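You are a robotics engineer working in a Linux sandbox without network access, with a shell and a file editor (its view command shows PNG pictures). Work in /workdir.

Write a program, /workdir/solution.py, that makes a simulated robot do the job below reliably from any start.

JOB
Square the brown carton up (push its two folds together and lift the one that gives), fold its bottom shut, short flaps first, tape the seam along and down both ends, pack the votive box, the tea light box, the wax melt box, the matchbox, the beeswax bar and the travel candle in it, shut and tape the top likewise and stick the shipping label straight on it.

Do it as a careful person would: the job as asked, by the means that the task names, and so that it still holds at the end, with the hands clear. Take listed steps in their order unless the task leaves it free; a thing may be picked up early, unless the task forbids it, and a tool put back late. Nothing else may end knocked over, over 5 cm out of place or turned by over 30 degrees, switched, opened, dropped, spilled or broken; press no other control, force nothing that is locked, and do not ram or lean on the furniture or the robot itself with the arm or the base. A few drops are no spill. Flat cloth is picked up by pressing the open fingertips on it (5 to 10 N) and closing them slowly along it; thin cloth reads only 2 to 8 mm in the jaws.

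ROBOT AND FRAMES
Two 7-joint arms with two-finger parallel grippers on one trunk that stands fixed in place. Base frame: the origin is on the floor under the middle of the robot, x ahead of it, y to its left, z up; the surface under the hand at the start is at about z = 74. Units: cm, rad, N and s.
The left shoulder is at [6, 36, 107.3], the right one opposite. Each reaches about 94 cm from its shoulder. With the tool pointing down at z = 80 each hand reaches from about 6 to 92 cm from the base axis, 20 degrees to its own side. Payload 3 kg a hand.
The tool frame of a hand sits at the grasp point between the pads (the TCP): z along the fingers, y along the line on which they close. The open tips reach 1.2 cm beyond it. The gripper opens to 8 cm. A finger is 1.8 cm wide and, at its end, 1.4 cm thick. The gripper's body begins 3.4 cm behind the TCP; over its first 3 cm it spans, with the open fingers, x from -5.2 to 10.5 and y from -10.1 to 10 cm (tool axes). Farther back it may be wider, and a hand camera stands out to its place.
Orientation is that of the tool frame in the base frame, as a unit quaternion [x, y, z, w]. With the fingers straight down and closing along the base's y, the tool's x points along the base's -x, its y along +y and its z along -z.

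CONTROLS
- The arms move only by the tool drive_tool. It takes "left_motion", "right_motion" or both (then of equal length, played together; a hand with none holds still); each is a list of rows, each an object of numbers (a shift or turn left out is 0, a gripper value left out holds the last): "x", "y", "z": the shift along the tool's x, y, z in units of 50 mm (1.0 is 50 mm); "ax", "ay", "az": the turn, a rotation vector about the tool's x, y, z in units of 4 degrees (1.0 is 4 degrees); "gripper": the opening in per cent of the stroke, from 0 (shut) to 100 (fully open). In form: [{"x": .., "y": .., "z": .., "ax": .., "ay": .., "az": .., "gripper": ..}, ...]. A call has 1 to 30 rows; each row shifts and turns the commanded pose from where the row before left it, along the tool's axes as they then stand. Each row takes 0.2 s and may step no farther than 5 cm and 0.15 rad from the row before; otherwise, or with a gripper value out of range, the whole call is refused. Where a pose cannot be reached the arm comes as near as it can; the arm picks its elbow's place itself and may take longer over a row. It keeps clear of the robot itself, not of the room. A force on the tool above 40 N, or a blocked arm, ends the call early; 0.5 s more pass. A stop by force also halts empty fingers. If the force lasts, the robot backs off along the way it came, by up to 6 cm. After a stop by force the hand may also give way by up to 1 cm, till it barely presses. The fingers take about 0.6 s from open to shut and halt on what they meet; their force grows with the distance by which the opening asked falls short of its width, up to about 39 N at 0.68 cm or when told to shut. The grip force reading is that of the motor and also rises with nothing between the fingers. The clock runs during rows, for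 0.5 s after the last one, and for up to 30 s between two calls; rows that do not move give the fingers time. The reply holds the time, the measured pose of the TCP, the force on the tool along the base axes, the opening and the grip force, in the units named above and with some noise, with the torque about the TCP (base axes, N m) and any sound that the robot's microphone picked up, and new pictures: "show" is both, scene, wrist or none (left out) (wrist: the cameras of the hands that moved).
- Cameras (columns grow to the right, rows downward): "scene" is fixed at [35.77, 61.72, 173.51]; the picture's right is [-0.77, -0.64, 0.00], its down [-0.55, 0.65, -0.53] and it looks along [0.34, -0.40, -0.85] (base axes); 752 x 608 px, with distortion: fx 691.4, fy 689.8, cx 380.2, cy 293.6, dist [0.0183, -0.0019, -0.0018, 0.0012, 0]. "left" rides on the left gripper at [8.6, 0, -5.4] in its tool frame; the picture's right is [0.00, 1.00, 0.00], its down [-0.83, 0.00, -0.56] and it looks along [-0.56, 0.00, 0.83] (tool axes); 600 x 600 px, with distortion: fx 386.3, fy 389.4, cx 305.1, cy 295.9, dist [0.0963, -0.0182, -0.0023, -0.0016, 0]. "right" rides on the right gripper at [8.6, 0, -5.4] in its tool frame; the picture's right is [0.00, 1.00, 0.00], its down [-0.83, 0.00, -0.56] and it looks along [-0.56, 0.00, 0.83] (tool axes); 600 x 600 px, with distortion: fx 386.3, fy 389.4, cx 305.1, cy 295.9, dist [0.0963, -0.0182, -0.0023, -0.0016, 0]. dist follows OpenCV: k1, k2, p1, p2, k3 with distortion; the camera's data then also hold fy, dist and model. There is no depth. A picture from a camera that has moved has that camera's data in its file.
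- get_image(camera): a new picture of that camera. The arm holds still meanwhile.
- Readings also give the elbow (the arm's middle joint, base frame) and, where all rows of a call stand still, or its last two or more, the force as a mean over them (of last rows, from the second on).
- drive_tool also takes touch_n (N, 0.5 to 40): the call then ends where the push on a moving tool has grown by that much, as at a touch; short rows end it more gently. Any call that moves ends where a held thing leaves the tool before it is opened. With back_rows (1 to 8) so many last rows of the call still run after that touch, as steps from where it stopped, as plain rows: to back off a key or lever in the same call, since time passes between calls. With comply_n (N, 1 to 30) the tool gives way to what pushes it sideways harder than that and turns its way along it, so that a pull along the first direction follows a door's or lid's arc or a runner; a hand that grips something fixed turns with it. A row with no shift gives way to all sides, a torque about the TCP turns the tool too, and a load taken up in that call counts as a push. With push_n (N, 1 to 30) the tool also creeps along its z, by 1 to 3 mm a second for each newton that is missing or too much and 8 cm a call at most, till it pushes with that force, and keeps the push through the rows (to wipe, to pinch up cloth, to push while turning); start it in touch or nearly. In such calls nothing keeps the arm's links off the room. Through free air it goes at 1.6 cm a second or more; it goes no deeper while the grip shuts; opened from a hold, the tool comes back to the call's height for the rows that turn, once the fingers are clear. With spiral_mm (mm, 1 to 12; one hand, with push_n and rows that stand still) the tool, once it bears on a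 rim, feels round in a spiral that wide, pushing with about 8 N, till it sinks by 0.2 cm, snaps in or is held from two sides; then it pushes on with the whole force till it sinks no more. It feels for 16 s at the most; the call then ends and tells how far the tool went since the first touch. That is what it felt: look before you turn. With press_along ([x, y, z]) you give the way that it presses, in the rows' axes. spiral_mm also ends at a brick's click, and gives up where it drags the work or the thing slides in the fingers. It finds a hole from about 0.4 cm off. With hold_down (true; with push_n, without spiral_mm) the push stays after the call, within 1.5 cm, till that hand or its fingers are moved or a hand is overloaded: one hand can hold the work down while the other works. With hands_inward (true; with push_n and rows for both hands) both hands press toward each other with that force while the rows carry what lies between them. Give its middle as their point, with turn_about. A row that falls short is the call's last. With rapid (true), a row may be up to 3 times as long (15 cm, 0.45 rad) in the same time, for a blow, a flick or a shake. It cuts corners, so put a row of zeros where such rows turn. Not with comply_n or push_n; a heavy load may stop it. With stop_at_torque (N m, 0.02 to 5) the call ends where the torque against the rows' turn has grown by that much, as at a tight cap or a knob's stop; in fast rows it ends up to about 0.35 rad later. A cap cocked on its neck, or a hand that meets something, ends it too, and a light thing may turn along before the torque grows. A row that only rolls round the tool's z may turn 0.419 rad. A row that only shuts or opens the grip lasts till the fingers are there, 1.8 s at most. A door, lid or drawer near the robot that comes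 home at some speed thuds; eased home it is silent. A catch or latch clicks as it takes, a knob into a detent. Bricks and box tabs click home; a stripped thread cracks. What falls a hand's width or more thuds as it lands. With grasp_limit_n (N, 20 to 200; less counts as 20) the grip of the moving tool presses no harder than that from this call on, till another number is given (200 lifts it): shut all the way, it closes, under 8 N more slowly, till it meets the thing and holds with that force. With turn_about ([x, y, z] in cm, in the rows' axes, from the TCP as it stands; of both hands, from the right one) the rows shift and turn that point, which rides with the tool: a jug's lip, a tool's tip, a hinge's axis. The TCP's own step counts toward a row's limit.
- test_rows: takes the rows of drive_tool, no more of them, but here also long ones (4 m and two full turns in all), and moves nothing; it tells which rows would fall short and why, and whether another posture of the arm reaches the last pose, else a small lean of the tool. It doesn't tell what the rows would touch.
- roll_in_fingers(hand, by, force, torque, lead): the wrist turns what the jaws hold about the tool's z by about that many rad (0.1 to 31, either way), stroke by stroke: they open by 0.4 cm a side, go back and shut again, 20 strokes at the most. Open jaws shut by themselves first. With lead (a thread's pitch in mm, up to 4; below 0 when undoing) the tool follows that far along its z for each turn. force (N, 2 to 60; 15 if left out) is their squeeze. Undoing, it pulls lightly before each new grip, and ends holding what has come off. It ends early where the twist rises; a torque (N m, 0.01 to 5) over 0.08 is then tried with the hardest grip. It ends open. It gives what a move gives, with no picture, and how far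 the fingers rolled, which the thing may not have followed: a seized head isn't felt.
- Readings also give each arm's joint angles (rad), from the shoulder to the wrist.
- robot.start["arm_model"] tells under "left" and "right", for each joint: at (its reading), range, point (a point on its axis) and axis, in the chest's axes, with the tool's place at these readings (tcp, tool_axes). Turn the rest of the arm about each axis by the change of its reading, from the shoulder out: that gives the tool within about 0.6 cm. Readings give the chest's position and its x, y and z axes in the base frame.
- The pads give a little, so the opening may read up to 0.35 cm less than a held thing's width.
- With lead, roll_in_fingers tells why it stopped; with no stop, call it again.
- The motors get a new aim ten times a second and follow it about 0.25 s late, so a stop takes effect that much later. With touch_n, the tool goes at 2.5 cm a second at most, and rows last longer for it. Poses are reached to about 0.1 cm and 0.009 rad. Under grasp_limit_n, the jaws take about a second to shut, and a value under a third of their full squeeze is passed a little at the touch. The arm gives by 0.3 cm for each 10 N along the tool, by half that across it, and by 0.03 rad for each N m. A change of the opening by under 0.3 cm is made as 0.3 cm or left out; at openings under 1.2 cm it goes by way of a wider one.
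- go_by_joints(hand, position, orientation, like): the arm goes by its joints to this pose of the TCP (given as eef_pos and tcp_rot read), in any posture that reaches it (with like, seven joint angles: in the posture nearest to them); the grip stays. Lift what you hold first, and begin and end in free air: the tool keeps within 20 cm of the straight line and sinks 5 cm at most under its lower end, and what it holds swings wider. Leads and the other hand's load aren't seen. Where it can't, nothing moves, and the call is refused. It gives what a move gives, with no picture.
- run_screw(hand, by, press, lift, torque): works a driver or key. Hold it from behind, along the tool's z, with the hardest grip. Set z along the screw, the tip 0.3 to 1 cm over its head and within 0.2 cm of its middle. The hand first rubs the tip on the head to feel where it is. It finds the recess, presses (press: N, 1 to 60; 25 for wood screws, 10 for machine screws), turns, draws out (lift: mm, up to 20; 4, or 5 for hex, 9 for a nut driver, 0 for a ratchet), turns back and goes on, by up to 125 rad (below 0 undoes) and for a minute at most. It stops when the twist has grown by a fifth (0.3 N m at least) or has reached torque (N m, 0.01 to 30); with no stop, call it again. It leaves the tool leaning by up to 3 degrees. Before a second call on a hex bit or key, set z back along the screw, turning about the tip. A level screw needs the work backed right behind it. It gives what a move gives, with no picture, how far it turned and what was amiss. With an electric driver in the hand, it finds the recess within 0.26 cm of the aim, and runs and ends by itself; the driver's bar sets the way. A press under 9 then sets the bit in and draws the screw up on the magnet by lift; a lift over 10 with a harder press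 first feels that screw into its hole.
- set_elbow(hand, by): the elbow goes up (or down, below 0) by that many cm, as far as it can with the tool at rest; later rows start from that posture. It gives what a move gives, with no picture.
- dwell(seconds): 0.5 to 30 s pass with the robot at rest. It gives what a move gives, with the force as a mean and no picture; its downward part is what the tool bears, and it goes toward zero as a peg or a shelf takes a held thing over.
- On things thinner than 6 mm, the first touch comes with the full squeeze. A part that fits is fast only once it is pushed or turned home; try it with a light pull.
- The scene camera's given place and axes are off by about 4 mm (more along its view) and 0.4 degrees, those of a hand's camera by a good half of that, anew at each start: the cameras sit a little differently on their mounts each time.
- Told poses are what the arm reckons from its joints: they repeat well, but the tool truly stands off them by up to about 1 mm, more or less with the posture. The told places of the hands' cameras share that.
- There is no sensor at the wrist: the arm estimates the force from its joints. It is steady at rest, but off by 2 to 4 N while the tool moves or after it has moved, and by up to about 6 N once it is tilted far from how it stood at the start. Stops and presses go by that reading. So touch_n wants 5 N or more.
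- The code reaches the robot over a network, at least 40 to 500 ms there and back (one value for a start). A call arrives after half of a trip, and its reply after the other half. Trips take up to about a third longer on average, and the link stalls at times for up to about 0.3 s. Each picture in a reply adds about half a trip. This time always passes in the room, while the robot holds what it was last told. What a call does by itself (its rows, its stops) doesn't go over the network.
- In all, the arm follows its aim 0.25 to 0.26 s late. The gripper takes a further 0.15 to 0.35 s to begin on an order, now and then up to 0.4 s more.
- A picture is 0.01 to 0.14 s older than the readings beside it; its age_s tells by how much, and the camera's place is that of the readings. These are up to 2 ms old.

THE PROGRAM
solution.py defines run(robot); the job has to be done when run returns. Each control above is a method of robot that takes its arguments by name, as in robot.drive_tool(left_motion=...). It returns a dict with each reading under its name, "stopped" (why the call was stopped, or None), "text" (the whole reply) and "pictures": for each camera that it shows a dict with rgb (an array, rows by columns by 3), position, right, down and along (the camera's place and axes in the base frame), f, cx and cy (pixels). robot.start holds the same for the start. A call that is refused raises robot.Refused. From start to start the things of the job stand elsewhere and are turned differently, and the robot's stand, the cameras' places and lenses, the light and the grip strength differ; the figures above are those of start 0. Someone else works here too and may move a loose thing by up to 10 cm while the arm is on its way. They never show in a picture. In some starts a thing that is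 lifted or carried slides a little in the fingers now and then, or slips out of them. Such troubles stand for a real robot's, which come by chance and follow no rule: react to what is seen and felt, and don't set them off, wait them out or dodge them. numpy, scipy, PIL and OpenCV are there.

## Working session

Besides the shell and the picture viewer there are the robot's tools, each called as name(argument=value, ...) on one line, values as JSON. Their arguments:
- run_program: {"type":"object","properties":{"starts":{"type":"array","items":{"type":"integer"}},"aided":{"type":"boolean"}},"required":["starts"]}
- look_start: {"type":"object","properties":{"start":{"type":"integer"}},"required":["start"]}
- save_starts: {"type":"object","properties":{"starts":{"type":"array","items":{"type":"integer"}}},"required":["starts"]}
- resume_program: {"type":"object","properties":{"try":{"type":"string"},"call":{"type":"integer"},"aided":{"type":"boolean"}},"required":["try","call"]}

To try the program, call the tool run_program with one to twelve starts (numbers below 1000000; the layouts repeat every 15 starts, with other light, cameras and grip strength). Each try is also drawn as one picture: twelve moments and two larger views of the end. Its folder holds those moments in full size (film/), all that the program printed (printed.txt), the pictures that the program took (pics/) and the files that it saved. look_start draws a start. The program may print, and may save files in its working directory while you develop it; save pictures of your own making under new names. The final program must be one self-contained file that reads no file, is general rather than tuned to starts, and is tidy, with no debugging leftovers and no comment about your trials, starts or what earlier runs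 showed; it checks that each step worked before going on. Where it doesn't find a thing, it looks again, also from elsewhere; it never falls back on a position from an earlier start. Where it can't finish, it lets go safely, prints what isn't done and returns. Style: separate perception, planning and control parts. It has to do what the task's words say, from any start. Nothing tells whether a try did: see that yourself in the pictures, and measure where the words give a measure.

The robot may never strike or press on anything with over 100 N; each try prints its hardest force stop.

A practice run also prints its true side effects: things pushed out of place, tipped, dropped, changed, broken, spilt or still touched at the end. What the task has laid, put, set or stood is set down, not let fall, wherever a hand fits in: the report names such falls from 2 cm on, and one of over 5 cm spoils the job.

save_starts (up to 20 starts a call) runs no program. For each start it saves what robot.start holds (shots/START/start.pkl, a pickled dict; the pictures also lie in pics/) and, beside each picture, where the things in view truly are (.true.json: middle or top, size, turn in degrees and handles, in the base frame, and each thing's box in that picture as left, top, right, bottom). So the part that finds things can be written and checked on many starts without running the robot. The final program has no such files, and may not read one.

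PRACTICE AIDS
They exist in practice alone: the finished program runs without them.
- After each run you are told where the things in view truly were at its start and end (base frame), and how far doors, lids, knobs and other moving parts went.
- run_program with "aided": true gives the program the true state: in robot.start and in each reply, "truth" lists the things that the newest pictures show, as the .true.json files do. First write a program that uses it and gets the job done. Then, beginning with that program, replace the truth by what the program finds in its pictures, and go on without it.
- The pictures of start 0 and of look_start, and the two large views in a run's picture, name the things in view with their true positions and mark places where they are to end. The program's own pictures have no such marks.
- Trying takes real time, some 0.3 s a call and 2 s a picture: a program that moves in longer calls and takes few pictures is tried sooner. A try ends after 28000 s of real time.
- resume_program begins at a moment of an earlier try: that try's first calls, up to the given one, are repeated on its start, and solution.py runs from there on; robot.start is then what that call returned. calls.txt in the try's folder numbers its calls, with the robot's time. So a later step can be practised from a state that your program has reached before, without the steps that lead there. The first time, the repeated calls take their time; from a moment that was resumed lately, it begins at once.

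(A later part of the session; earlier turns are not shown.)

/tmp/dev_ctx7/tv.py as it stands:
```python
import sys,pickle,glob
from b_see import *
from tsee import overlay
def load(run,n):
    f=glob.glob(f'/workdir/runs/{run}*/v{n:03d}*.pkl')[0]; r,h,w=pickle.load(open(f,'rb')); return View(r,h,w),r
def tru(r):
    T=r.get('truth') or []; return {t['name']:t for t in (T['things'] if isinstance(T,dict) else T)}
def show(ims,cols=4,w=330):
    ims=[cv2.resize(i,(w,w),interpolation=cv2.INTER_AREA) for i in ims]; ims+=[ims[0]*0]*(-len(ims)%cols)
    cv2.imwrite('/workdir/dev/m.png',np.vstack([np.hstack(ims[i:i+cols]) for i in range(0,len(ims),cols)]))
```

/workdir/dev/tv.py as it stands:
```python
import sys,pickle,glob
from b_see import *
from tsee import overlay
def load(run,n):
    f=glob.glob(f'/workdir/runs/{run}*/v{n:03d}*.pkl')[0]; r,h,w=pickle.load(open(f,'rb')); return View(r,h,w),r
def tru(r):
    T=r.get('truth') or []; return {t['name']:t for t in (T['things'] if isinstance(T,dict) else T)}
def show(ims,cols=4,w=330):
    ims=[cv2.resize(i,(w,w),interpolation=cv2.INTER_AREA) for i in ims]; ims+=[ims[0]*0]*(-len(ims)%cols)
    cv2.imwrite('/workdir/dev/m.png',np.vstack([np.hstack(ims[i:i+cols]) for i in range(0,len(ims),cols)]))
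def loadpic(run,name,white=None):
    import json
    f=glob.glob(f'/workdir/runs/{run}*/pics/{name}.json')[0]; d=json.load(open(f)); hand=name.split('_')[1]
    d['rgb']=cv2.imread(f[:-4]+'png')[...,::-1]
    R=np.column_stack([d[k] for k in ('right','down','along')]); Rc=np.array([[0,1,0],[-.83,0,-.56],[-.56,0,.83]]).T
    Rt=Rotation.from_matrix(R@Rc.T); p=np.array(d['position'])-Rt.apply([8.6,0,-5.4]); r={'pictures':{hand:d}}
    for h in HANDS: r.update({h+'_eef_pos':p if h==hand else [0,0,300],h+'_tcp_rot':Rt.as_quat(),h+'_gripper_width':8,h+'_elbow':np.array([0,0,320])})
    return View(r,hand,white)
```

View /workdir/runs/091_start36/film.png

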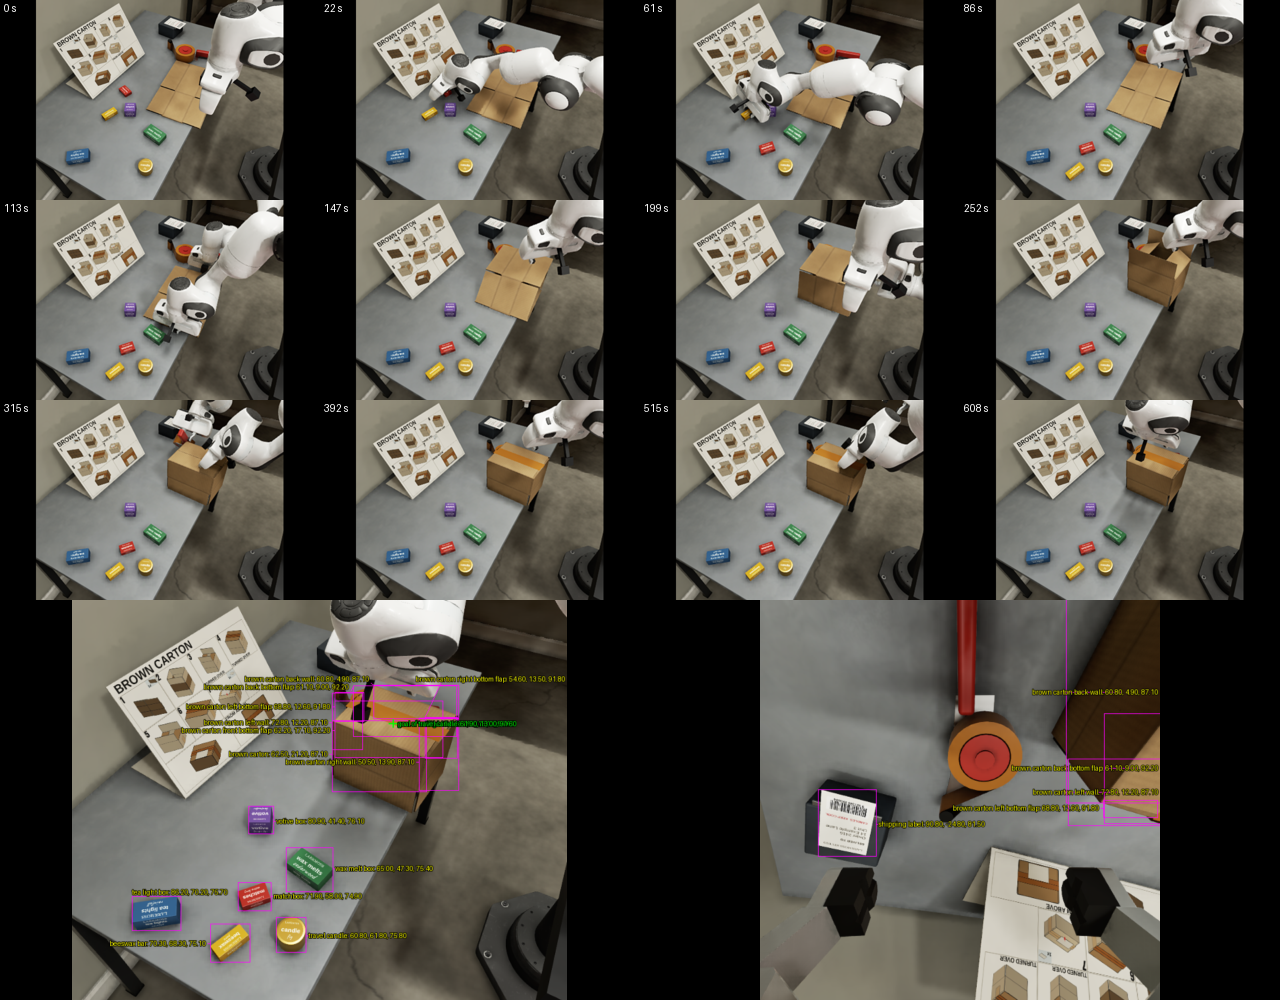

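View /workdir/runs/091_start34/film.png

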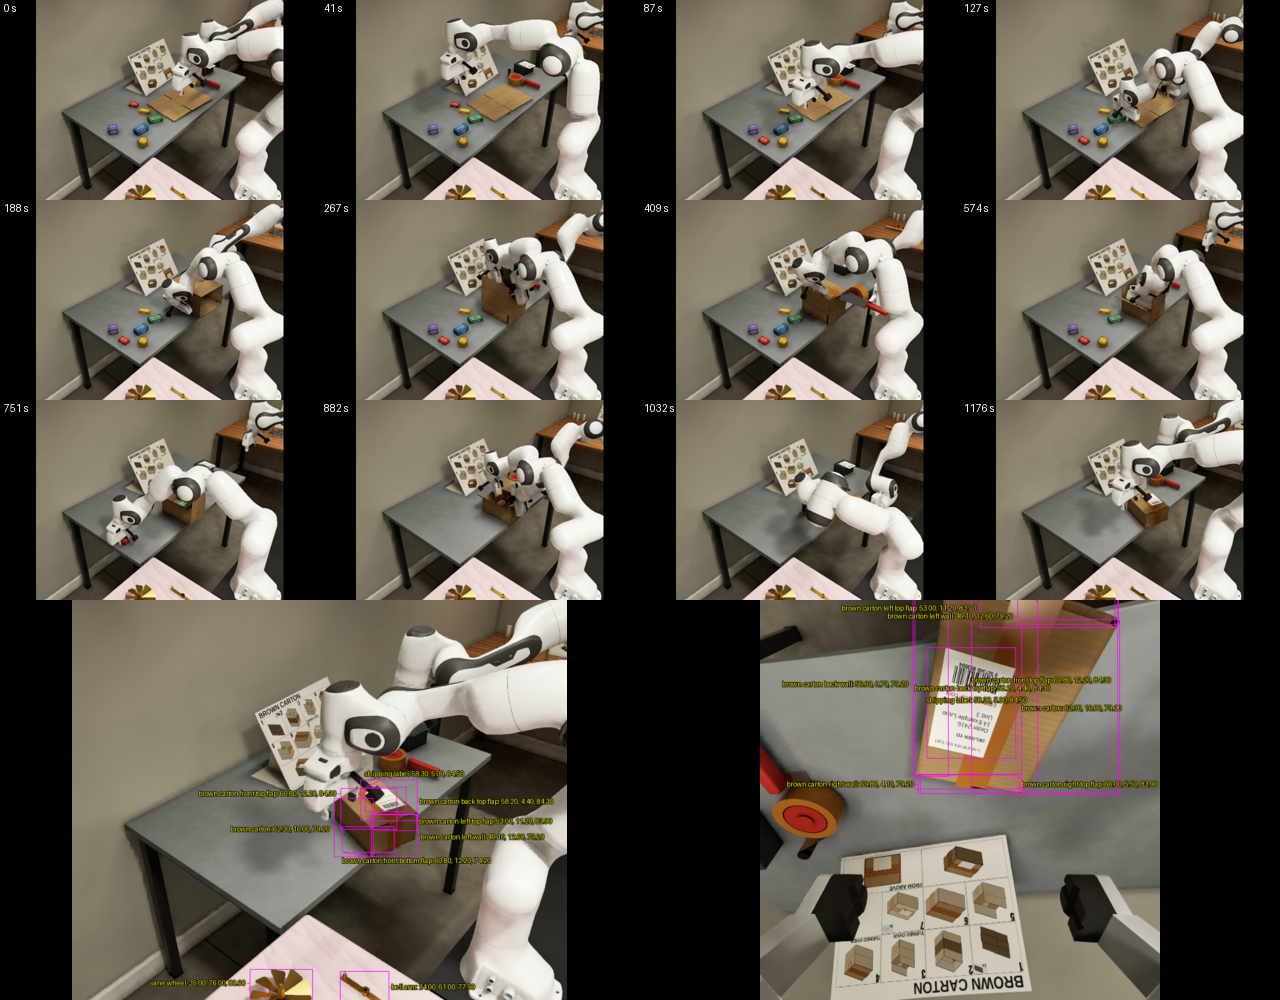

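```bash
cd /workdir/runs; tail -4 091_start34/log.txt | cut -c1-600; sed -n '540,584p' 091_start34/calls.txt | cut -c1-170; grep -ho "label F[^;]*" 08*/log.txt 09*/log.txt | sort | uniq -c | sort -k3 | cut -c1-80
```

```text
[436] shut: C442 63,7,-1 s88; ~C460 63,7,-1 s88; C482 63,7,-2 s88; 13.8,-5.1T-0.1F-3t 12.6,-5.2T-0.3F-4 12.6,-5.1T-0.5F-5 |touch; 12.0,-4.9T-1.0F-4r 11.1,2.1T0.2F-4rr |top; 10.4,1.1T0.1F-1 10.1,1.1T0.1F3 9.4,1.1T0.1F3 4.9,1.1T0.2F2r -10.4,1.0T-0.4F3rrrrrr |near; -13.7,1.1T0.2F-4 -13.8,-0.5T0.1F-4 -12.5,-1.3T0.3F-4r -12.5,-5.0T0.4F-2r |cut; -12.4,-5.2T0.5F-4 -12.3,-5.2T0.7F-4 -12.5,-5.2T0.7F-3s gun-0.1; ~C538 64,7,-2 s88; 
[538] stick: C542 64,7,-2 s88; !556 set_jaw<take_label<pick_label<put_label_on: stopped in row 1 (right hand): the force on the tool passed its limit at 40 N (the readings are from after the stop); the commande; label F[-6,4,2]w8.0 F[-2,0,3]w0.0; 
[573] get: ~label off [-5.1  1.   0. ] -21.0; label off [-5.2  1.1  0. ] -20.6; label off [-5.1  1.   0. ] -21.1; 
FAILED@583 the label does not lie straight on the carton persist:1883;  L[44.0,46.0,110.0]F[0,-1,-2]w8.0 R[54.6,5.0,110.2]F[-1,1,0]w8.0; 
540 1084.2 s get_image
541 1085.3 s go_by_joints
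542 1085.6 s get_image
543 1088.2 s drive_tool
544 1090.1 s drive_tool
545 1093.4 s drive_tool
546 1095.2 s drive_tool
547 1097.5 s drive_tool
548 1099.5 s go_by_joints
549 1099.8 s get_image
550 1103.9 s go_by_joints
551 1105.2 s drive_tool
552 1105.5 s test_rows
553 1105.8 s get_image
554 1108.0 s drive_tool
555 1109.9 s drive_tool
556 1111.7 s drive_tool
557 1114.0 s drive_tool
558 1117.8 s drive_tool
559 1118.0 s get_image
560 1123.4 s drive_tool
561 1124.7 s drive_tool
562 1129.9 s drive_tool
563 1131.5 s drive_tool
564 1135.3 s drive_tool
565 1137.9 s drive_tool
566 1138.1 s get_image
567 1140.7 s drive_tool
568 1142.7 s drive_tool
569 1147.6 s drive_tool
570 1149.2 s drive_tool
571 1150.7 s drive_tool
572 1152.5 s drive_tool
573 1155.5 s go_by_joints
574 1157.0 s drive_tool
575 1160.0 s drive_tool
576 1166.1 s go_by_joints
577 1168.2 s go_by_joints
578 1169.8 s drive_tool
579 1170.1 s get_image
580 1172.3 s go_by_joints
581 1172.6 s get_image
582 1175.9 s go_by_joints
583 1176.1 s get_image
      1 label F[-11,3,22]w8.0 F[-1,0,4]w0.0
      1 label F[-3,1,21]w8.0 F[6,-1,9]w0.0
      1 label F[-4,0,22]w8.0 F[0,-1,1]w0.0
      1 label F[-4,1,23]w8.0 F[2,0,12]w0.2
      1 label F[-5,1,22]w8.0 F[4,-2,4]w0.0
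      1 label F[-6,2,22]w8.0 F[4,2,12]w0.0
      1 label F[-6,3,23]w8.0 F[0,-1,6]w0.3
      1 label F[-6,4,2]w8.0 F[-2,0,3]w0.0
      1 label F[-7,0,22]w8.0 F[2,0,5]w0.1
      1 label F[-8,-1,23]w8.0 F[2,2,4]w0.0
      1 label F[-9,2,22]w8.0 F[6,0,7]w0.0
```

```bash
cd /workdir/dev; cat c_plan.py
```

```text
from a_core import *  #D


# ======================================================================================================================
# Planning: reach, clearance, and the poses of the hands in each step
# ======================================================================================================================

PARK = {LEFT: Pose([44, 46, 110], DOWN, 8), RIGHT: Pose([44, -36, 110], DOWN, 8)}


def spare_reach(hand, pose):
    """How much farther the arm could stretch at this pose."""
    along = pose.R[:, 2]
    wrist = pose.p - 21.0 * along - SHOULDER[hand]
    return 71.2 - math.hypot(np.linalg.norm(np.cross(wrist, along)) - 8.8, wrist @ along)


def forearm_end(hand, pose):
    along, wrist = pose.R[:, 2], pose.at(0, 0, -21)
    return wrist + 8.8 * unit(np.cross(along, np.cross(SHOULDER[hand] - wrist, along)))


def wrist_bend(hand, pose):
    """About how far the fingers point up from the line of the forearm, which they can by 27."""
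    line, along = forearm_end(hand, pose) - SHOULDER[hand], pose.R[:, 2]
    length = np.linalg.norm(line)
    forearm = math.acos(min((39.3 ** 2 + length ** 2 - 32.7 ** 2) / (2 * 39.3 * length), 1)) - math.asin(line[2] / length)
    return 12 + math.degrees(forearm - math.atan2(-along[2], along[:2] @ unit(line[:2])))


def lean(R):
    """Split a tool frame into the swing of its fingers from straight down (a rotation vector) and the camera's heading."""
    axis = np.cross(-Z, R[:, 2])
    swing = axis * math.atan2(np.linalg.norm(axis), -R[2, 2]) / max(np.linalg.norm(axis), 1e-9)
    return swing, bearing(Rotation.from_rotvec(-swing).apply(R[:, 0]))


def wrist_roll(hand, pose):
    """About how far the last joint stands from the middle of its range, which ends at 164 either way."""
    return wrap(lean(pose.R)[1] - bearing(pose.p - SHOULDER[hand]) - 135 * SIDE[hand])


def plain_posture(hand, pose):
    """Rough joint angles for the pose with the elbow up."""
    turn, roll = bearing(pose.p - SHOULDER[hand]), wrist_roll(hand, pose)
    return [-SIDE[hand] * turn, 0, 0, 126, 0, 57, SIDE[hand] * roll - 45]


def swing_over(hand, start, goal):
    """Waypoints from one pose to another that turn the hand the way its last joint allows."""
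    (swing0, camera0), (swing1, _) = lean(start.R), lean(goal.R)
    turn = (wrist_roll(hand, goal) + bearing(goal.p - SHOULDER[hand])
            - wrist_roll(hand, start) - bearing(start.p - SHOULDER[hand]))
    count = int(max(abs(turn), math.degrees(np.linalg.norm(swing1 - swing0))) / 22.4) + 1
    return [Pose(start.p + (goal.p - start.p) * share,
                 Rotation.from_rotvec(swing0 + (swing1 - swing0) * share).as_matrix() @ tool_axes(-Z, heading(camera0 + turn * share)),
                 goal.jaw) for share in np.arange(1, count + 1) / count]


def carrying_way(start, goal, load, level):
    """The left hand's way from over one pose to over another, high enough that it and its load stay above a level."""
    points = np.vstack([load, *(box(*corners) for corners in hand_boxes(8))])
    way = [pose.shifted((level - pose.carry(points)[:, 2].min()) * Z) for pose in (start, *swing_over(LEFT, start, goal))]
    return [pose.shifted(max(0, 1 - spare_reach(LEFT, pose)) * unit((SHOULDER[LEFT] - pose.p) * [1, 1, 0])) for pose in way[:-1]] + way[-1:]


def eye_pose(eye, target):
    """The open hand with its camera at `eye` and the target a little off the picture's middle, clear of the fingers."""
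    sight = unit(np.subtract(target, eye))
    ahead = heading(bearing(sight))
    return Pose.placing([8.6, 0, -5.4], eye, rot(np.cross(Z, ahead), 24) @ tool_axes(sight, -ahead), 8)


def gap(points, others):
    return float(cKDTree(points).query(others)[0].min(initial=99))


def hand_gap(pose, jaw, points):
    """The least distance from the hand's parts to any of the points."""
    boxes, local = hand_boxes(jaw), pose.local(points)
    local = local[np.linalg.norm(local, axis=1) < 20]
    beyond = np.maximum(boxes[:, :1] - local, local - boxes[:, 1:])
    return float((np.linalg.norm(np.maximum(beyond, 0), axis=2) + np.minimum(beyond.max(axis=2), 0)).min(initial=99))


def wrist_gap(hand, pose, points):
    """The least distance from the wrist and the forearm to any of the points."""
    wrist, inner = pose.at(0, 0, -21), forearm_end(hand, pose)
    back = unit(SHOULDER[hand] - inner)
    return min(float(np.linalg.norm(points - centre, axis=1).min(initial=99)) - radius
               for centre, radius in ((pose.at(0, 0, -14), 5), (wrist, 6), (inner, 7.5), (inner + 10 * back, 6), (inner + 20 * back, 5)))


def fold_fingers(carton, lane):
    """Both shut hands outside the folds of the nearly flat carton, `lane` along the tube from its middle."""
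    axis, across, low = carton.axis, carton.across, TABLE + TIP + 0.1
    left, right = carton.hinge + lane * axis + (LONG + 1.7) * across, carton.fold(carton.skew) + lane * axis - 1.7 * across
    return {LEFT: Pose([*left[:2], low], tool_axes(-Z, across), 0),
            RIGHT: Pose([*right[:2], max(low + 0.05, right[2] - 0.4)], tool_axes(-Z, -across), 0)}


def plan_lane(carton, obstacles):
    """Where along the folds the fingers have most room: (merit, room, lane)."""
    choices = []
    for lane in np.arange(-3, 3.1, 1.0):
        room = min(min(hand_gap(pose, 0, obstacles), spare_reach(hand, pose), 1.2) for hand, pose in fold_fingers(carton, lane).items())
        choices.append((room - abs(lane) / 15, room, lane))
    return max(choices)


def plan_drag(carton, obstacles):
    """The shift of the flat carton that leaves room for the fingers at both folds."""
    tree, body, choices = cKDTree(obstacles), cloud(carton.parts()), []
    present = tree.query(body)[0].min()
    for by in (left * Y - back * X for back in range(0, 13, 2) for left in range(-4, 5)):
        if carton.hinge[0] + by[0] > 60 or not by[0]:
            free = min(tree.query(body + share * by, distance_upper_bound=2)[0].min() for share in (0.5, 1))
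            choices.append((plan_lane(carton.shifted(by), obstacles)[0] + min(free - min(present, 1), 0) - np.linalg.norm(by) / 40, by))
    return max(choices, key=lambda choice: choice[0])[1]


def brace_pose(carton):
    """The left fingers against the left fold, the hand leaning away from the wall that rises there."""
    corner = carton.hinge + (LONG - 0.4 + 0.5 * ramp(carton.skew, 45, 85)) * carton.across + 0.7 * Z
    return Pose.placing([-0.9, 0, TIP], corner, rot(carton.axis, -28) @ tool_axes(-Z, carton.across), 0)


def hook_pose(carton, skew, sink=0.0):
    """The right hand over the raised fold: one fingertip on the back wall, the other outside the right wall."""
    across, tilt, half = carton.across, 20, 2.0
    fingers, closing = sin(tilt) * across - cos(tilt) * Z, cos(tilt) * across + sin(tilt) * Z
    inner, outer, fold = TIP * fingers + half * closing, TIP * fingers - half * closing, carton.fold(skew)
    height = fold[2] + CARD - sink - inner[2]
    drop = fold[2] - (height + outer[2])
    by_tip = (drop * cos(skew) - CARD) / sin(skew)
    by_pad = (drop + CARD / 2) * sin(tilt) / cos(tilt) - CARD * sin(skew)
    return Pose(fold * [1, 1, 0] + (min(by_tip, by_pad) - outer @ across) * across + height * Z, tool_axes(fingers, -carton.axis), 2 * half)


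def brace_room(carton, lane, obstacles):
    brace = brace_pose(carton).shifted(lane * carton.axis)
    return min(hand_gap(brace.shifted(out * carton.across), 0, obstacles) for out in (0, 2))


def plan_creasing_lane(carton, obstacles):
    """Where along the tube the one hand has room to brace it, and the other can reach over."""
    def merit(lane):
        reach = spare_reach(RIGHT, hook_pose(carton, 137).shifted(lane * carton.axis))
        return min(brace_room(carton, lane, obstacles), 0.8) + min(reach, 0.8) - abs(lane) / 10

    return max((-3, -2, -1, 0, 1, 2, 3), key=merit)


def plan_opening_shift(carton, lane, obstacles):
    """Where to slide the half-open carton, so that the right arm can take its fold all the way over."""
    choices = []
    for back in range(0, 11):
        for right in range(2, 15):
            by = -back * X - right * carton.across
            moved = carton.shifted(by, 35)
            room = min(gap(cloud(moved.parts() + moved.shifted(0, 137).parts()), obstacles), brace_room(moved, lane, obstacles))
            reach = spare_reach(RIGHT, hook_pose(moved, 137))
            if moved.hinge[0] > 60 or not back:
                choices.append((3 * min(room, 1.5) + min(reach, 4) - abs(moved.middle[0] - 67) / 8 - abs(moved.hinge[1] + 5) / 10, by))
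    return max(choices, key=lambda choice: choice[0])[1]


def gun_grasp(gun, grip=GUN_GRASP):
    return Pose(gun.at(*ROLLER), gun.R) * grip


def gun_frame(roller, travel, slope):
    """The gun with its roller at a point, the handle leading and `slope` degrees above level."""
    u, v = -cos(slope) * travel - sin(slope) * Z, -sin(slope) * travel + cos(slope) * Z
    return Pose(roller, np.column_stack([u, v, np.cross(u, v)]))


def held_gun(hand, grip):
    return [(hand * grip.inverse()).carry(part - ROLLER) for part in GUN_PARTS]


def carried_low(hand, grip, clearance):
    """The hand at the height where the gun in it clears the table by that much, and its body the feeder."""
    gun, body = np.vstack(held_gun(hand, grip)), hand.carry(box(*hand_boxes(0)[0]))
    return hand.shifted(max(TABLE + clearance - gun[:, 2].min(), LABEL_LEVEL + min(clearance, 2) - body[:, 2].min()) * Z)


def gun_turn(flat, raised, grip, clearance):
    """Low waypoints over the gun's place that turn the hand from `flat` to the orientation `raised`, with no swing to the right."""
    def right_end(hand):
        return np.vstack(held_gun(hand, grip))[:, 1].min()

    way, drawn_in = [], (flat.p[0] - 73) * X
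    for share in np.linspace(0, 1, 10):
        camera = unit(flat.R[:, 0] + share * (raised[:, 0] - flat.R[:, 0]))
        fingers = flat.R[:, 2] + min(1.5 * share, 1) * (raised[:, 2] - flat.R[:, 2])
        hand = Pose(flat.p - min(2 * share, 1) * drawn_in, tool_axes(fingers - camera * (camera @ fingers), camera))
        way.append(carried_low(hand.shifted(max(right_end(flat) - right_end(hand), 0) * Y), grip, clearance))
    return way


def beside(top, hand):
    """The hand moved sideways till the gun in it is clear of the carton's right wall."""
    return hand.shifted(min(-15 - top.local(hand.p)[1], 0) * top.R[:, 1])


def gun_cloud(gun):
    return cloud([gun.carry(part) for part in GUN_PARTS])


def carrying_grip(gun, place, obstacles):
    """The grip that lifts a stray gun by its handle and lays it at its place, with its merit."""
    grips = [Pose(GUN_GRASP.p, rot(Y, tilt) @ rot(Z, turn) @ DOWN, 6) for tilt in (0, -12, 12, -24) for turn in (0, 180)]
    ends = [(pose, np.vstack([obstacles, gun_cloud(pose)])) for pose in (gun, place)]
    merits = [min(judge_grip(gun_grasp(pose, grip), around, RIGHT) for pose, around in ends) for grip in grips]
    return max(merits), grips[np.argmax(np.minimum(merits, min(max(merits), 0.7)))]


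def towed(gun, spots):
    """The gun's poses while its roller is drawn along the table through the spots, and its weight trails behind."""
    poses, weight = [gun], -2 * X
    for spot in spots:
        start = poses[-1].at(*ROLLER)
        for roller in np.linspace(start, [*spot, GUN_LEVEL], int(np.linalg.norm(spot - start[:2]) / 2) + 2)[1:]:
            poses.append(Pose.placing(ROLLER, roller, rot(Z, bearing(roller - poses[-1].at(*weight)) - bearing(ROLLER - weight))))
    return poses


def plan_tow(gun, place, obstacles):
    """The hand's way that tows a stray gun by its roller to where its handle can be taken."""
    tree, outline, (x, y, _) = cKDTree(obstacles), cloud(GUN_PARTS)[::5], gun.at(*ROLLER)
    present, choices = min(tree.query(gun.carry(outline))[0].min(), 1), []
    for right in range(0, 21, 5):
        for end in ((x, y) for x in (58, 65, 72) for y in range(-12, -38, -5)):
            poses = towed(gun, np.array([(x, y - right), end]))
            free = min(tree.query(pose.carry(outline), distance_upper_bound=2)[0].min() for pose in poses[::2])
            if free > present - 0.3 and poses[-1].apart(gun) > 4:
                choices.append((min(carrying_grip(poses[-1], place, obstacles)[0], 1) + min(free, 2) / 4 - len(poses) / 50, poses))
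    pinches = [Pose([0, 0, 2.6], rot(Z, turn) @ rot(Y, tilt) @ DOWN, 5.5) for tilt in (0, -15, 15, -30, 30) for turn in (-30, 150, 0, 180, -60, 120)]
    for _, poses in sorted(choices, key=lambda choice: -choice[0]):
        for pinch in pinches:
            way = [gun_grasp(pose, pinch) for pose in poses]
            rolls = [wrist_roll(RIGHT, pose) for pose in way]
            if np.abs(np.diff(rolls)).max() < 90 and all(judge_grip(pose, obstacles, RIGHT) > 0.2 for pose in way[::2]):
                return way
    raise Failed("the tape gun lies out of reach")


def plan_station(gun, obstacles):
    """Where the carton is to stand: within reach of both arms, clear of the goods and of the hand that takes the gun."""
    def merit(spot):
        walls, flared = (cloud(StandingCarton(True, *spot, 0, 90, 0, flap, 0, flap).parts()) for flap in (0, -100))
        reach = spare_reach(RIGHT, gun_frame([spot[0] + LONG / 2 + 4, spot[1], TABLE + 5], -X, 87) * GUN_GRASP)
        return (min(gap(walls, obstacles), hand_gap(gun_grasp(gun), 6, walls), 4) + min(gap(flared, obstacles), 5) / 3
                + min(reach, 1.5) - abs(spot[0] - 63) / 4 - abs(spot[1] - 9) / 8)

    return Pose.level(*max(((x, y) for x in (61, 62, 63) for y in range(4, 15)), key=merit), TABLE, 0)


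def on_flap(crease, inward, R, angle, reach):
    """The pose whose shut fingertips touch the outer face of a flap, `reach` from its crease."""
    along, normal = cos(angle) * Z + sin(angle) * inward, sin(angle) * Z - cos(angle) * inward
    bulge = np.abs(normal @ R[:, :2]) @ [0.9, 1.4]
    return Pose.placing([0, 0, TIP], crease + reach * along + (CARD + bulge) * normal, R, 0)


# The goods go into two stacks in the lane that the short flaps leave free, in this order. For each: its place across
# the carton, its height over the floor, the lean of the hand, and how far off the good's middle the hand grips.
SLOTS = {TEA: (-0.8, 0.0, 25, 2.0), VOTIVE: (3.7, 0.0, 28, 0.0), CANDLE: (-4.4, 3.4, -5, 0.0),
         WAX: (3.1, 4.2, 18, 0.0), MATCHES: (-4.0, 7.1, 0, 0.0), BEESWAX: (3.3, 7.0, 10, 0.0)}


def slot_pose(carton, name):
    return carton.floor * Pose.level(0, *SLOTS[name][:2], 90)


def grip_on(name, tilt, offset=0.0, turn=0.0, roll=0.0):
    """The hand in the frame of a good, opened a little wider: leaning back from its camera by `tilt`, sideways by `roll`."""
    length, width, height = SIZE[name]
    skew = 0 if name == CANDLE else wrap(turn, 90)
    jaw = ((width if abs(wrap(turn, 180)) < 45 else length) + 1.8 * abs(sin(skew))) / cos(skew) + 2.0 + 2 * abs(sin(roll))
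    level = max(height - (0.3 if name == TEA and offset > 0 else 0.7), TIP * cos(tilt) + 0.9 * abs(sin(tilt)) + (jaw / 2 + 1.4) * abs(sin(roll)) + 0.25)
    return Pose([*(offset * heading(turn - skew))[:2], level], rot(Z, turn) @ rot(X, roll) @ rot(Y, -tilt) @ tool_axes(-Z, X), jaw)


def judge_grip(pose, obstacles, hand=LEFT):
    """Above zero where the hand can take this grip; the larger, the more room it has."""
    reach = spare_reach(hand, pose) - 0.6
    limits = min(max(reach, reach / 2), (156 - abs(wrist_roll(hand, pose))) / 20, 9.2 - pose.jaw, 1.0)
    if limits < -0.6:
        return limits
    lowest = pose.carry(np.vstack([box(*corners) for corners in hand_boxes(0)[:3]]))[:, 2].min()
    return min(limits, (28 - wrist_bend(hand, pose)) / 5, lowest - TABLE - 0.3, wrist_gap(hand, pose, obstacles) - 1,
               *(hand_gap(pose.backed(back), min(pose.jaw, 8), obstacles) - 0.3 for back in (0, 2.5, 5, 8)))


def packing_grip(name, good, obstacles):
    """The grip that takes the good just as it is to be set in the carton, with its merit."""
    grips = [grip_on(name, *SLOTS[name][2:], turn) for turn in range(0, 360, {CANDLE: 15, VOTIVE: 90}.get(name, 180))]
    merit, _, best = max((judge_grip(good * grip, obstacles), -abs(wrist_roll(LEFT, good * grip) + 30), k) for k, grip in enumerate(grips))
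    return merit, grips[best]


def fetching_grip(name, good, obstacles):
    """The plainest grip that takes the good at all, with its merit."""
    choices, best = [], (-999, -9, None)
    for turn in range(0, 360, 15 if name == CANDLE else 90):
        end = -0.8 if name == CANDLE else 1.1 - SIZE[name][0 if turn % 180 == 0 else 1] / 2
        for skew in [0] if name == CANDLE else [0, -12, 12, -24, 24]:
            shapes = [(tilt, offset, roll, 0) for tilt in (0, -10, -20, -27, 10, 20, 30, 40, 50) for offset in (0, end / 2, end) for roll in (0, -6, 6, -12, 12)]
            shapes += [(tilt, end - beyond, 0, beyond) for tilt in (40, 45, 50) for beyond in (0.4, 0.8, 1.2, 1.6)]
            choices += [(abs(tilt) / 60 + abs(skew) / 20 + abs(offset) / 5 + abs(roll) / 16 + 2 * beyond ** 2, tilt, offset, turn + skew, roll)
                        for tilt, offset, roll, beyond in shapes]
    for cost, *shape in sorted(choices):
        if 1 - cost < best[0]:
            break
        grip = grip_on(name, *shape)
        merit = judge_grip(good * grip, obstacles)
        best = max(best, (min(merit, 0.3) * 8 - 2.4 + merit - cost, merit, grip), key=lambda choice: choice[0])
    return best[1:]


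def goods_cloud(goods, but=None):
    return cloud([pose.carry(good_shape(name)) for name, pose in goods.items() if name != but])


def packed_after(name, goods):
    return {other: pose for other, pose in goods.items() if list(SLOTS).index(other) > list(SLOTS).index(name)}


def awkward_goods(goods, fixed):
    """Those that cannot be taken for packing when their turn comes."""
    return [name for name in SLOTS if name in goods
            and packing_grip(name, goods[name], np.vstack([fixed, goods_cloud(packed_after(name, goods))]))[0] < 0.3]


def hidden_goods(goods, fixed):
    """Those that cannot even be fetched when their turn comes."""
    return [name for name in awkward_goods(goods, fixed)
            if fetching_grip(name, goods[name], np.vstack([fixed, goods_cloud(packed_after(name, goods))]))[0] < 0.6]


def plan_staging(name, goods, grip, fixed, table_end):
    """A free place on the table where a good can be set down from this grip and be taken up again for packing."""
    obstacles = np.vstack([fixed, goods_cloud(goods, name)])
    left_by_then = np.vstack([fixed, goods_cloud(packed_after(name, goods))])
    tree, roll = cKDTree(obstacles[:, :2]), wrist_roll(LEFT, goods[name] * grip)
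    clearance = {(x, y): tree.query((x, y))[0] for x in np.arange(58, 82, 1.5) for y in np.arange(min(table_end - 6, 68), 26, -1.5)}
    spots = sorted((spot for spot in clearance if clearance[spot] > SIZE[name][1] / 2 + 1.2),
                   key=lambda spot: abs(spot[0] - 66) / 12 + abs(spot[1] - 48) / 20 - min(clearance[spot], 8))
    allowed = set(awkward_goods(goods, fixed)) - {name}

    def free_places(room, count):
        for spot in spots[:count]:
            places = [Pose.level(*spot, TABLE, goods[name].yaw + turn) for turn in range(0, 360, 20)]
            for place in sorted(places, key=lambda place: abs(wrist_roll(LEFT, place * grip) - roll)):
                if tree.query(goods_cloud({name: place})[:, :2])[0].min() > 1.2 and judge_grip(place * grip, obstacles) > min(room, 9.1 - grip.jaw):
                    yield place

    for room, count, hindered in ((0.6, 40, allowed), (0.1, 150, allowed), (0.1, 300, set(goods))):
        for place in free_places(room, count):
            if packing_grip(name, place, left_by_then)[0] > room + 0.3 and set(awkward_goods({**goods, name: place}, fixed)) <= hindered:
                return place
    return next(free_places(0.3, 300), None) if name in hidden_goods(goods, fixed) else None


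def plan_fetch(awkward, goods, present, reserved, table_end):
    """Which good to move, by which grip and where to: an awkward one, or else a neighbour that is in its way."""
    def grip_for(name, without=None):
        return fetching_grip(name, goods[name], np.vstack([present, goods_cloud({n: goods[n] for n in goods if n != without}, name)]))

    choices = [(name, *grip_for(name)) for name in awkward]
    name, merit, _ = max(choices, key=lambda choice: choice[1])
    if merit < 0.3:
        neighbours = [n for n in goods if n not in awkward and np.linalg.norm(goods[n].p - goods[name].p) < 15]
        choices += [(n, *grip_for(n)) for n in neighbours if grip_for(name, n)[0] > merit + 0.2]
    for name, merit, grip in sorted(choices, key=lambda choice: -choice[1]):
        place = merit > -0.5 and plan_staging(name, goods, grip, np.vstack([present, reserved]), table_end)
        if place:
            return name, grip, place
    return None


# The right hand points nearly level for the label, which it can only with the forearm rolled over: elbow out, or in.
LABEL_POSTURES = [-60, 60, 55, 120, -135, 30, 0], [68, 62, -62, 120, 135, 35, -170]
LABEL_PLACE = Pose.level(0, -3.5, 0, 0)


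def label_axes(forward, pitch):
    return tool_axes(cos(pitch) * forward - sin(pitch) * Z, np.cross(forward, Z))


def label_pinch(label):
    """The hand on the label's free end, which it bends up as it shuts."""
    R = label_axes(label.R[:, 0], 40)
    return Pose(label.at(2.85 - LABEL_LENGTH / 2, 0, 0.3) - 1.85 * R[:, 2], R, 4.8)


def laying_pose(place, slope):
    """The hand that holds the label's near end up at a slope, while its far end touches its place."""
    e1, length = place.R[:, 0], 10.35 - 0.6 * ramp(slope, 35, 14) ** 2
    return Pose(place.at(LABEL_LENGTH / 2 + 0.3, 0, 0) + length * (sin(slope) * Z - cos(slope) * e1), label_axes(e1, 50 + 8 * ramp(slope, 35, 18)))
```

```bash
cd /workdir/runs; tail -n +11 091_start38/log.txt | cut -c1-420 | sed -E 's/; the comman[^;]*;/;/g; s/L\[59[^R]*//' | tail -n 16; ls 091_start38 | grep -E "^v(5[3-9]|6|7)" | tr '\n' ' '; cat ../dev/last.py
```

```text
FAILED@496 no tape was laid on the near wall shut_and_tape:2156 lay:1510;  L[62.4,12.6,86.0]F[-4,1,22]w8.0 R[30.6,5.4,83.0]F[-4,-2,-3]w2.2; slide-0.1,5q0.9; slide-0.0,-7q1.0; gun0.1; ~C517 62,6,0 s89; !530 approach<bring_gun: stopped in row 8 (right hand): the held thing left the tool; 
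FAILED@530 stopped in row 8 (right hand): the held thing left the tool; the comma bring_gun:2150 approach:1497 travel:1209;  R[79.8,-5.9,93.0]F[-2,-2,2]w0.0; 
FAILED@530 the gun has slipped out of the fingers put_gun_back:2142;  R[79.8,-5.9,93.0]F[-2,-2,2]w0.0; gun q0.05; gun q0.01; gun q0.60; stray 78,-1,-97 m-0.8; !546 tow_gun<bring_gun_back: stopped in row 8 (right hand): the held thing left the tool; 
FAILED@546 stopped in row 8 (right hand): the held thing left the tool; the comma bring_gun:2148 pick_gun:2124 tidy_gun:2120 bring_gun_back:2103 tow_gun:1593 move:1197;  R[69.7,-19.2,79.5]F[-1,-1,2]w0.0; gun q0.46; gun@554 unseen; gun q0.13; gun q0.35; gun q0.68; gun q0.67; stray 78,-4,-90 m-1.0; gun q0.66; stray 76,-6,-111 m-1.0; stray 78,-4,-126 m-1.3; stray 79,-4,-99 m-0.7; !602 tow_
FAILED@602 stopped in row 11 (right hand): the held thing left the tool; the comm bring_gun:2148 pick_gun:2124 tidy_gun:2120 bring_gun_back:2103 tow_gun:1593 move:1197;  R[68.2,-23.7,79.5]F[-1,-1,2]w0.0; stray 77,-8,-94 m-0.4; !614 tow_gun<bring_gun_back: stopped in row 11 (right hand): the held thing left the tool; 
FAILED@614 stopped in row 11 (right hand): the held thing left the tool; the comm bring_gun:2148 pick_gun:2124 tidy_gun:2120 bring_gun_back:2103 tow_gun:1593 move:1197;  R[63.4,-25.1,79.4]F[-1,0,2]w0.0; gun q0.70; stray 75,-12,-105 m-0.1; !626 tow_gun<bring_gun_back: stopped in row 11 (right hand): the held thing left the tool; 
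FAILED@626 stopped in row 11 (right hand): the held thing left the tool; the comm shut_and_tape:2156 persist:1883 bring_gun:2148 pick_gun:2124 tidy_gun:2120 bring_gun_back:2103 tow_gun:1593 move:1197;  R[58.0,-27.0,79.6]F[-2,0,3]w0.0; C636 62,6,0 s89; gun q0.67; gun q0.69; stray 71,-16,-114 m0.5; !650 carry_gun: stopped in row 24 (right hand): the held thing left the tool; the commanded
FAILED@650 stopped in row 24 (right hand): the held thing left the tool; the comm bring_gun:2148 pick_gun:2124 tidy_gun:2120 bring_gun_back:2108 carry_gun:1605 swing:1222 travel:1209;  R[69.9,-27.5,87.1]F[-1,1,2]w0.0; gun3.0; gun q0.33; gun@661 unseen; gun q0.38; gun q0.41; gun q0.00; 
FAILED@667 the tape gun cannot be found bring_gun:2148 pick_gun:2124 tidy_gun:2115;  R[78.7,-8.3,105.2]F[0,-2,0]w7.5; gun q0.37; gun@672 unseen; gun q0.33; gun q0.42; gun q0.15; 
FAILED@678 the tape gun cannot be found bring_gun:2148 pick_gun:2124 tidy_gun:2115;  R[78.7,-8.3,105.2]F[-2,-1,2]w7.5; gun q0.38; gun@683 unseen; gun q0.35; gun q0.45; gun q0.15; 
FAILED@689 the tape gun cannot be found bring_gun:2148 pick_gun:2124 tidy_gun:2115;  R[78.7,-8.2,105.1]F[-2,0,2]w7.5; gun q0.34; gun@694 unseen; gun q0.35; gun q0.40; gun q0.03; 
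FAILED@700 the tape gun cannot be found persist:1883 shut_and_tape:2156 persist:1883 bring_gun:2148 pick_gun:2124 tidy_gun:2115;  R[78.7,-8.3,105.1]F[-2,0,2]w7.5; 
v536r.pkl v538r.pkl v540r.pkl v542r.pkl v552r.pkl v554r.pkl v556r.pkl v558r.pkl v560r.pkl v562r.pkl v572r.pkl v574r.pkl v584r.pkl v586r.pkl v596r.pkl v598r.pkl v608r.pkl v610r.pkl v620r.pkl v622r.pkl v633l.pkl v636r.pkl v642r.pkl v644r.pkl v659r.pkl v661r.pkl v663r.pkl v665r.pkl v667r.pkl v670r.pkl v672r.pkl v674r.pkl v676r.pkl v678r.pkl v681r.pkl v683r.pkl v685r.pkl v687r.pkl v689r.pkl v692r.pkl v694r.pkl v696r.pkl v698r.pkl v700r.pkl """last.py RUN n1 n2 ... [cols w]: montage of kept views"""
from tv import *
run=sys.argv[1]; fs=sorted(glob.glob(f'/workdir/runs/{run}*/v*.pkl')); print([f.split('/')[-1][1:-4] for f in fs] if len(fs)<40 else '')
sel=[f for k in sys.argv[2].split(',') for f in ([fs[int(k[1:])]] if k[0]=='i' else [g for g in fs if g.split('/')[-1][1:4]==k.zfill(3)])]
ims=[]
for f in sel:
    r,h,w=pickle.load(open(f,'rb')); ims.append(np.ascontiguousarray(r['pictures'][h]['rgb'][...,::-1]))
show(ims,*map(int,sys.argv[3:]))
```

View /workdir/runs/091_start38/film.png

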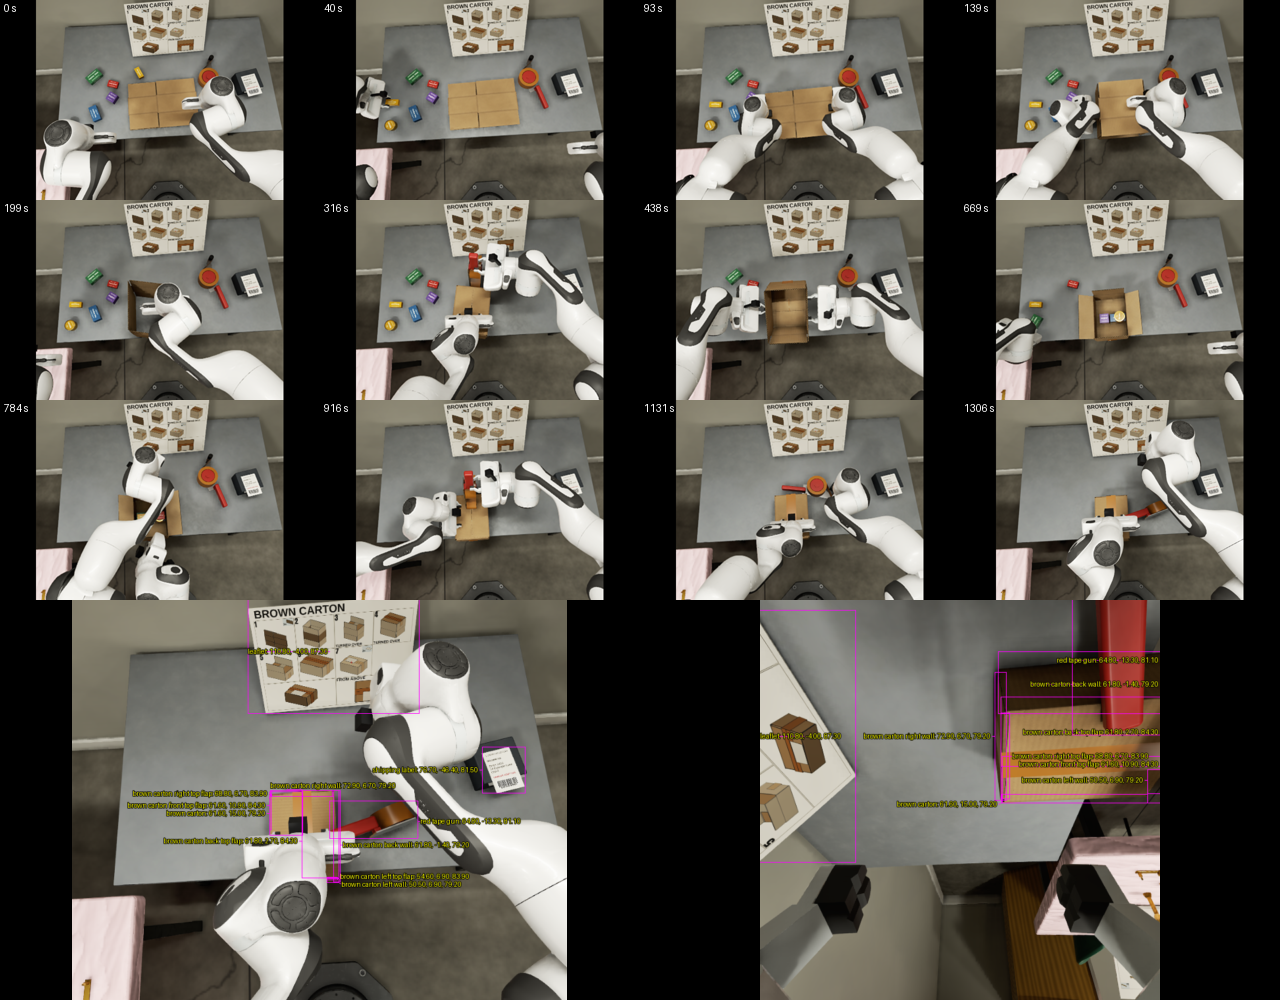

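```bash
cd /workdir/dev; ./rp last.py 091_start38 542,562,574,586,598,610,622,644 4 330; cat tv.py; cat > t.py <<'E'
from tv import *
for f in sorted(glob.glob('/workdir/runs/091_start38/v[56]*r.pkl')):
    r,h,w=pickle.load(open(f,'rb')); T=r.get('truth') or []
    T={t['name']:t for t in (T['things'] if isinstance(T,dict) else T)}
    g=T.get('red tape gun')
    if g and int(f[-8:-5])<662: print(f[-8:-4],g['centre'],g['yaw'],g['tilt'],end=' | ')
E
./rp t.py
```

```text
import sys,pickle,glob
from b_see import *
from tsee import overlay
def load(run,n):
    f=glob.glob(f'/workdir/runs/{run}*/v{n:03d}*.pkl')[0]; r,h,w=pickle.load(open(f,'rb')); return View(r,h,w),r
def tru(r):
    T=r.get('truth') or []; return {t['name']:t for t in (T['things'] if isinstance(T,dict) else T)}
def show(ims,cols=4,w=330):
    ims=[cv2.resize(i,(w,w),interpolation=cv2.INTER_AREA) for i in ims]; ims+=[ims[0]*0]*(-len(ims)%cols)
    cv2.imwrite('/workdir/dev/m.png',np.vstack([np.hstack(ims[i:i+cols]) for i in range(0,len(ims),cols)]))
def loadpic(run,name,white=None):
    import json
    f=glob.glob(f'/workdir/runs/{run}*/pics/{name}.json')[0]; d=json.load(open(f)); hand=name.split('_')[1]
    d['rgb']=cv2.imread(f[:-4]+'png')[...,::-1]
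    R=np.column_stack([d[k] for k in ('right','down','along')]); Rc=np.array([[0,1,0],[-.83,0,-.56],[-.56,0,.83]]).T
    Rt=Rotation.from_matrix(R@Rc.T); p=np.array(d['position'])-Rt.apply([8.6,0,-5.4]); r={'pictures':{hand:d}}
    for h in HANDS: r.update({h+'_eef_pos':p if h==hand else [0,0,300],h+'_tcp_rot':Rt.as_quat(),h+'_gripper_width':8,h+'_elbow':np.array([0,0,320])})
    return View(r,hand,white)
501r [79.9, -27.1, 80.2] 16.0 13 | 528r [80.5, -26.9, 76.9] 16.0 0 | 
```

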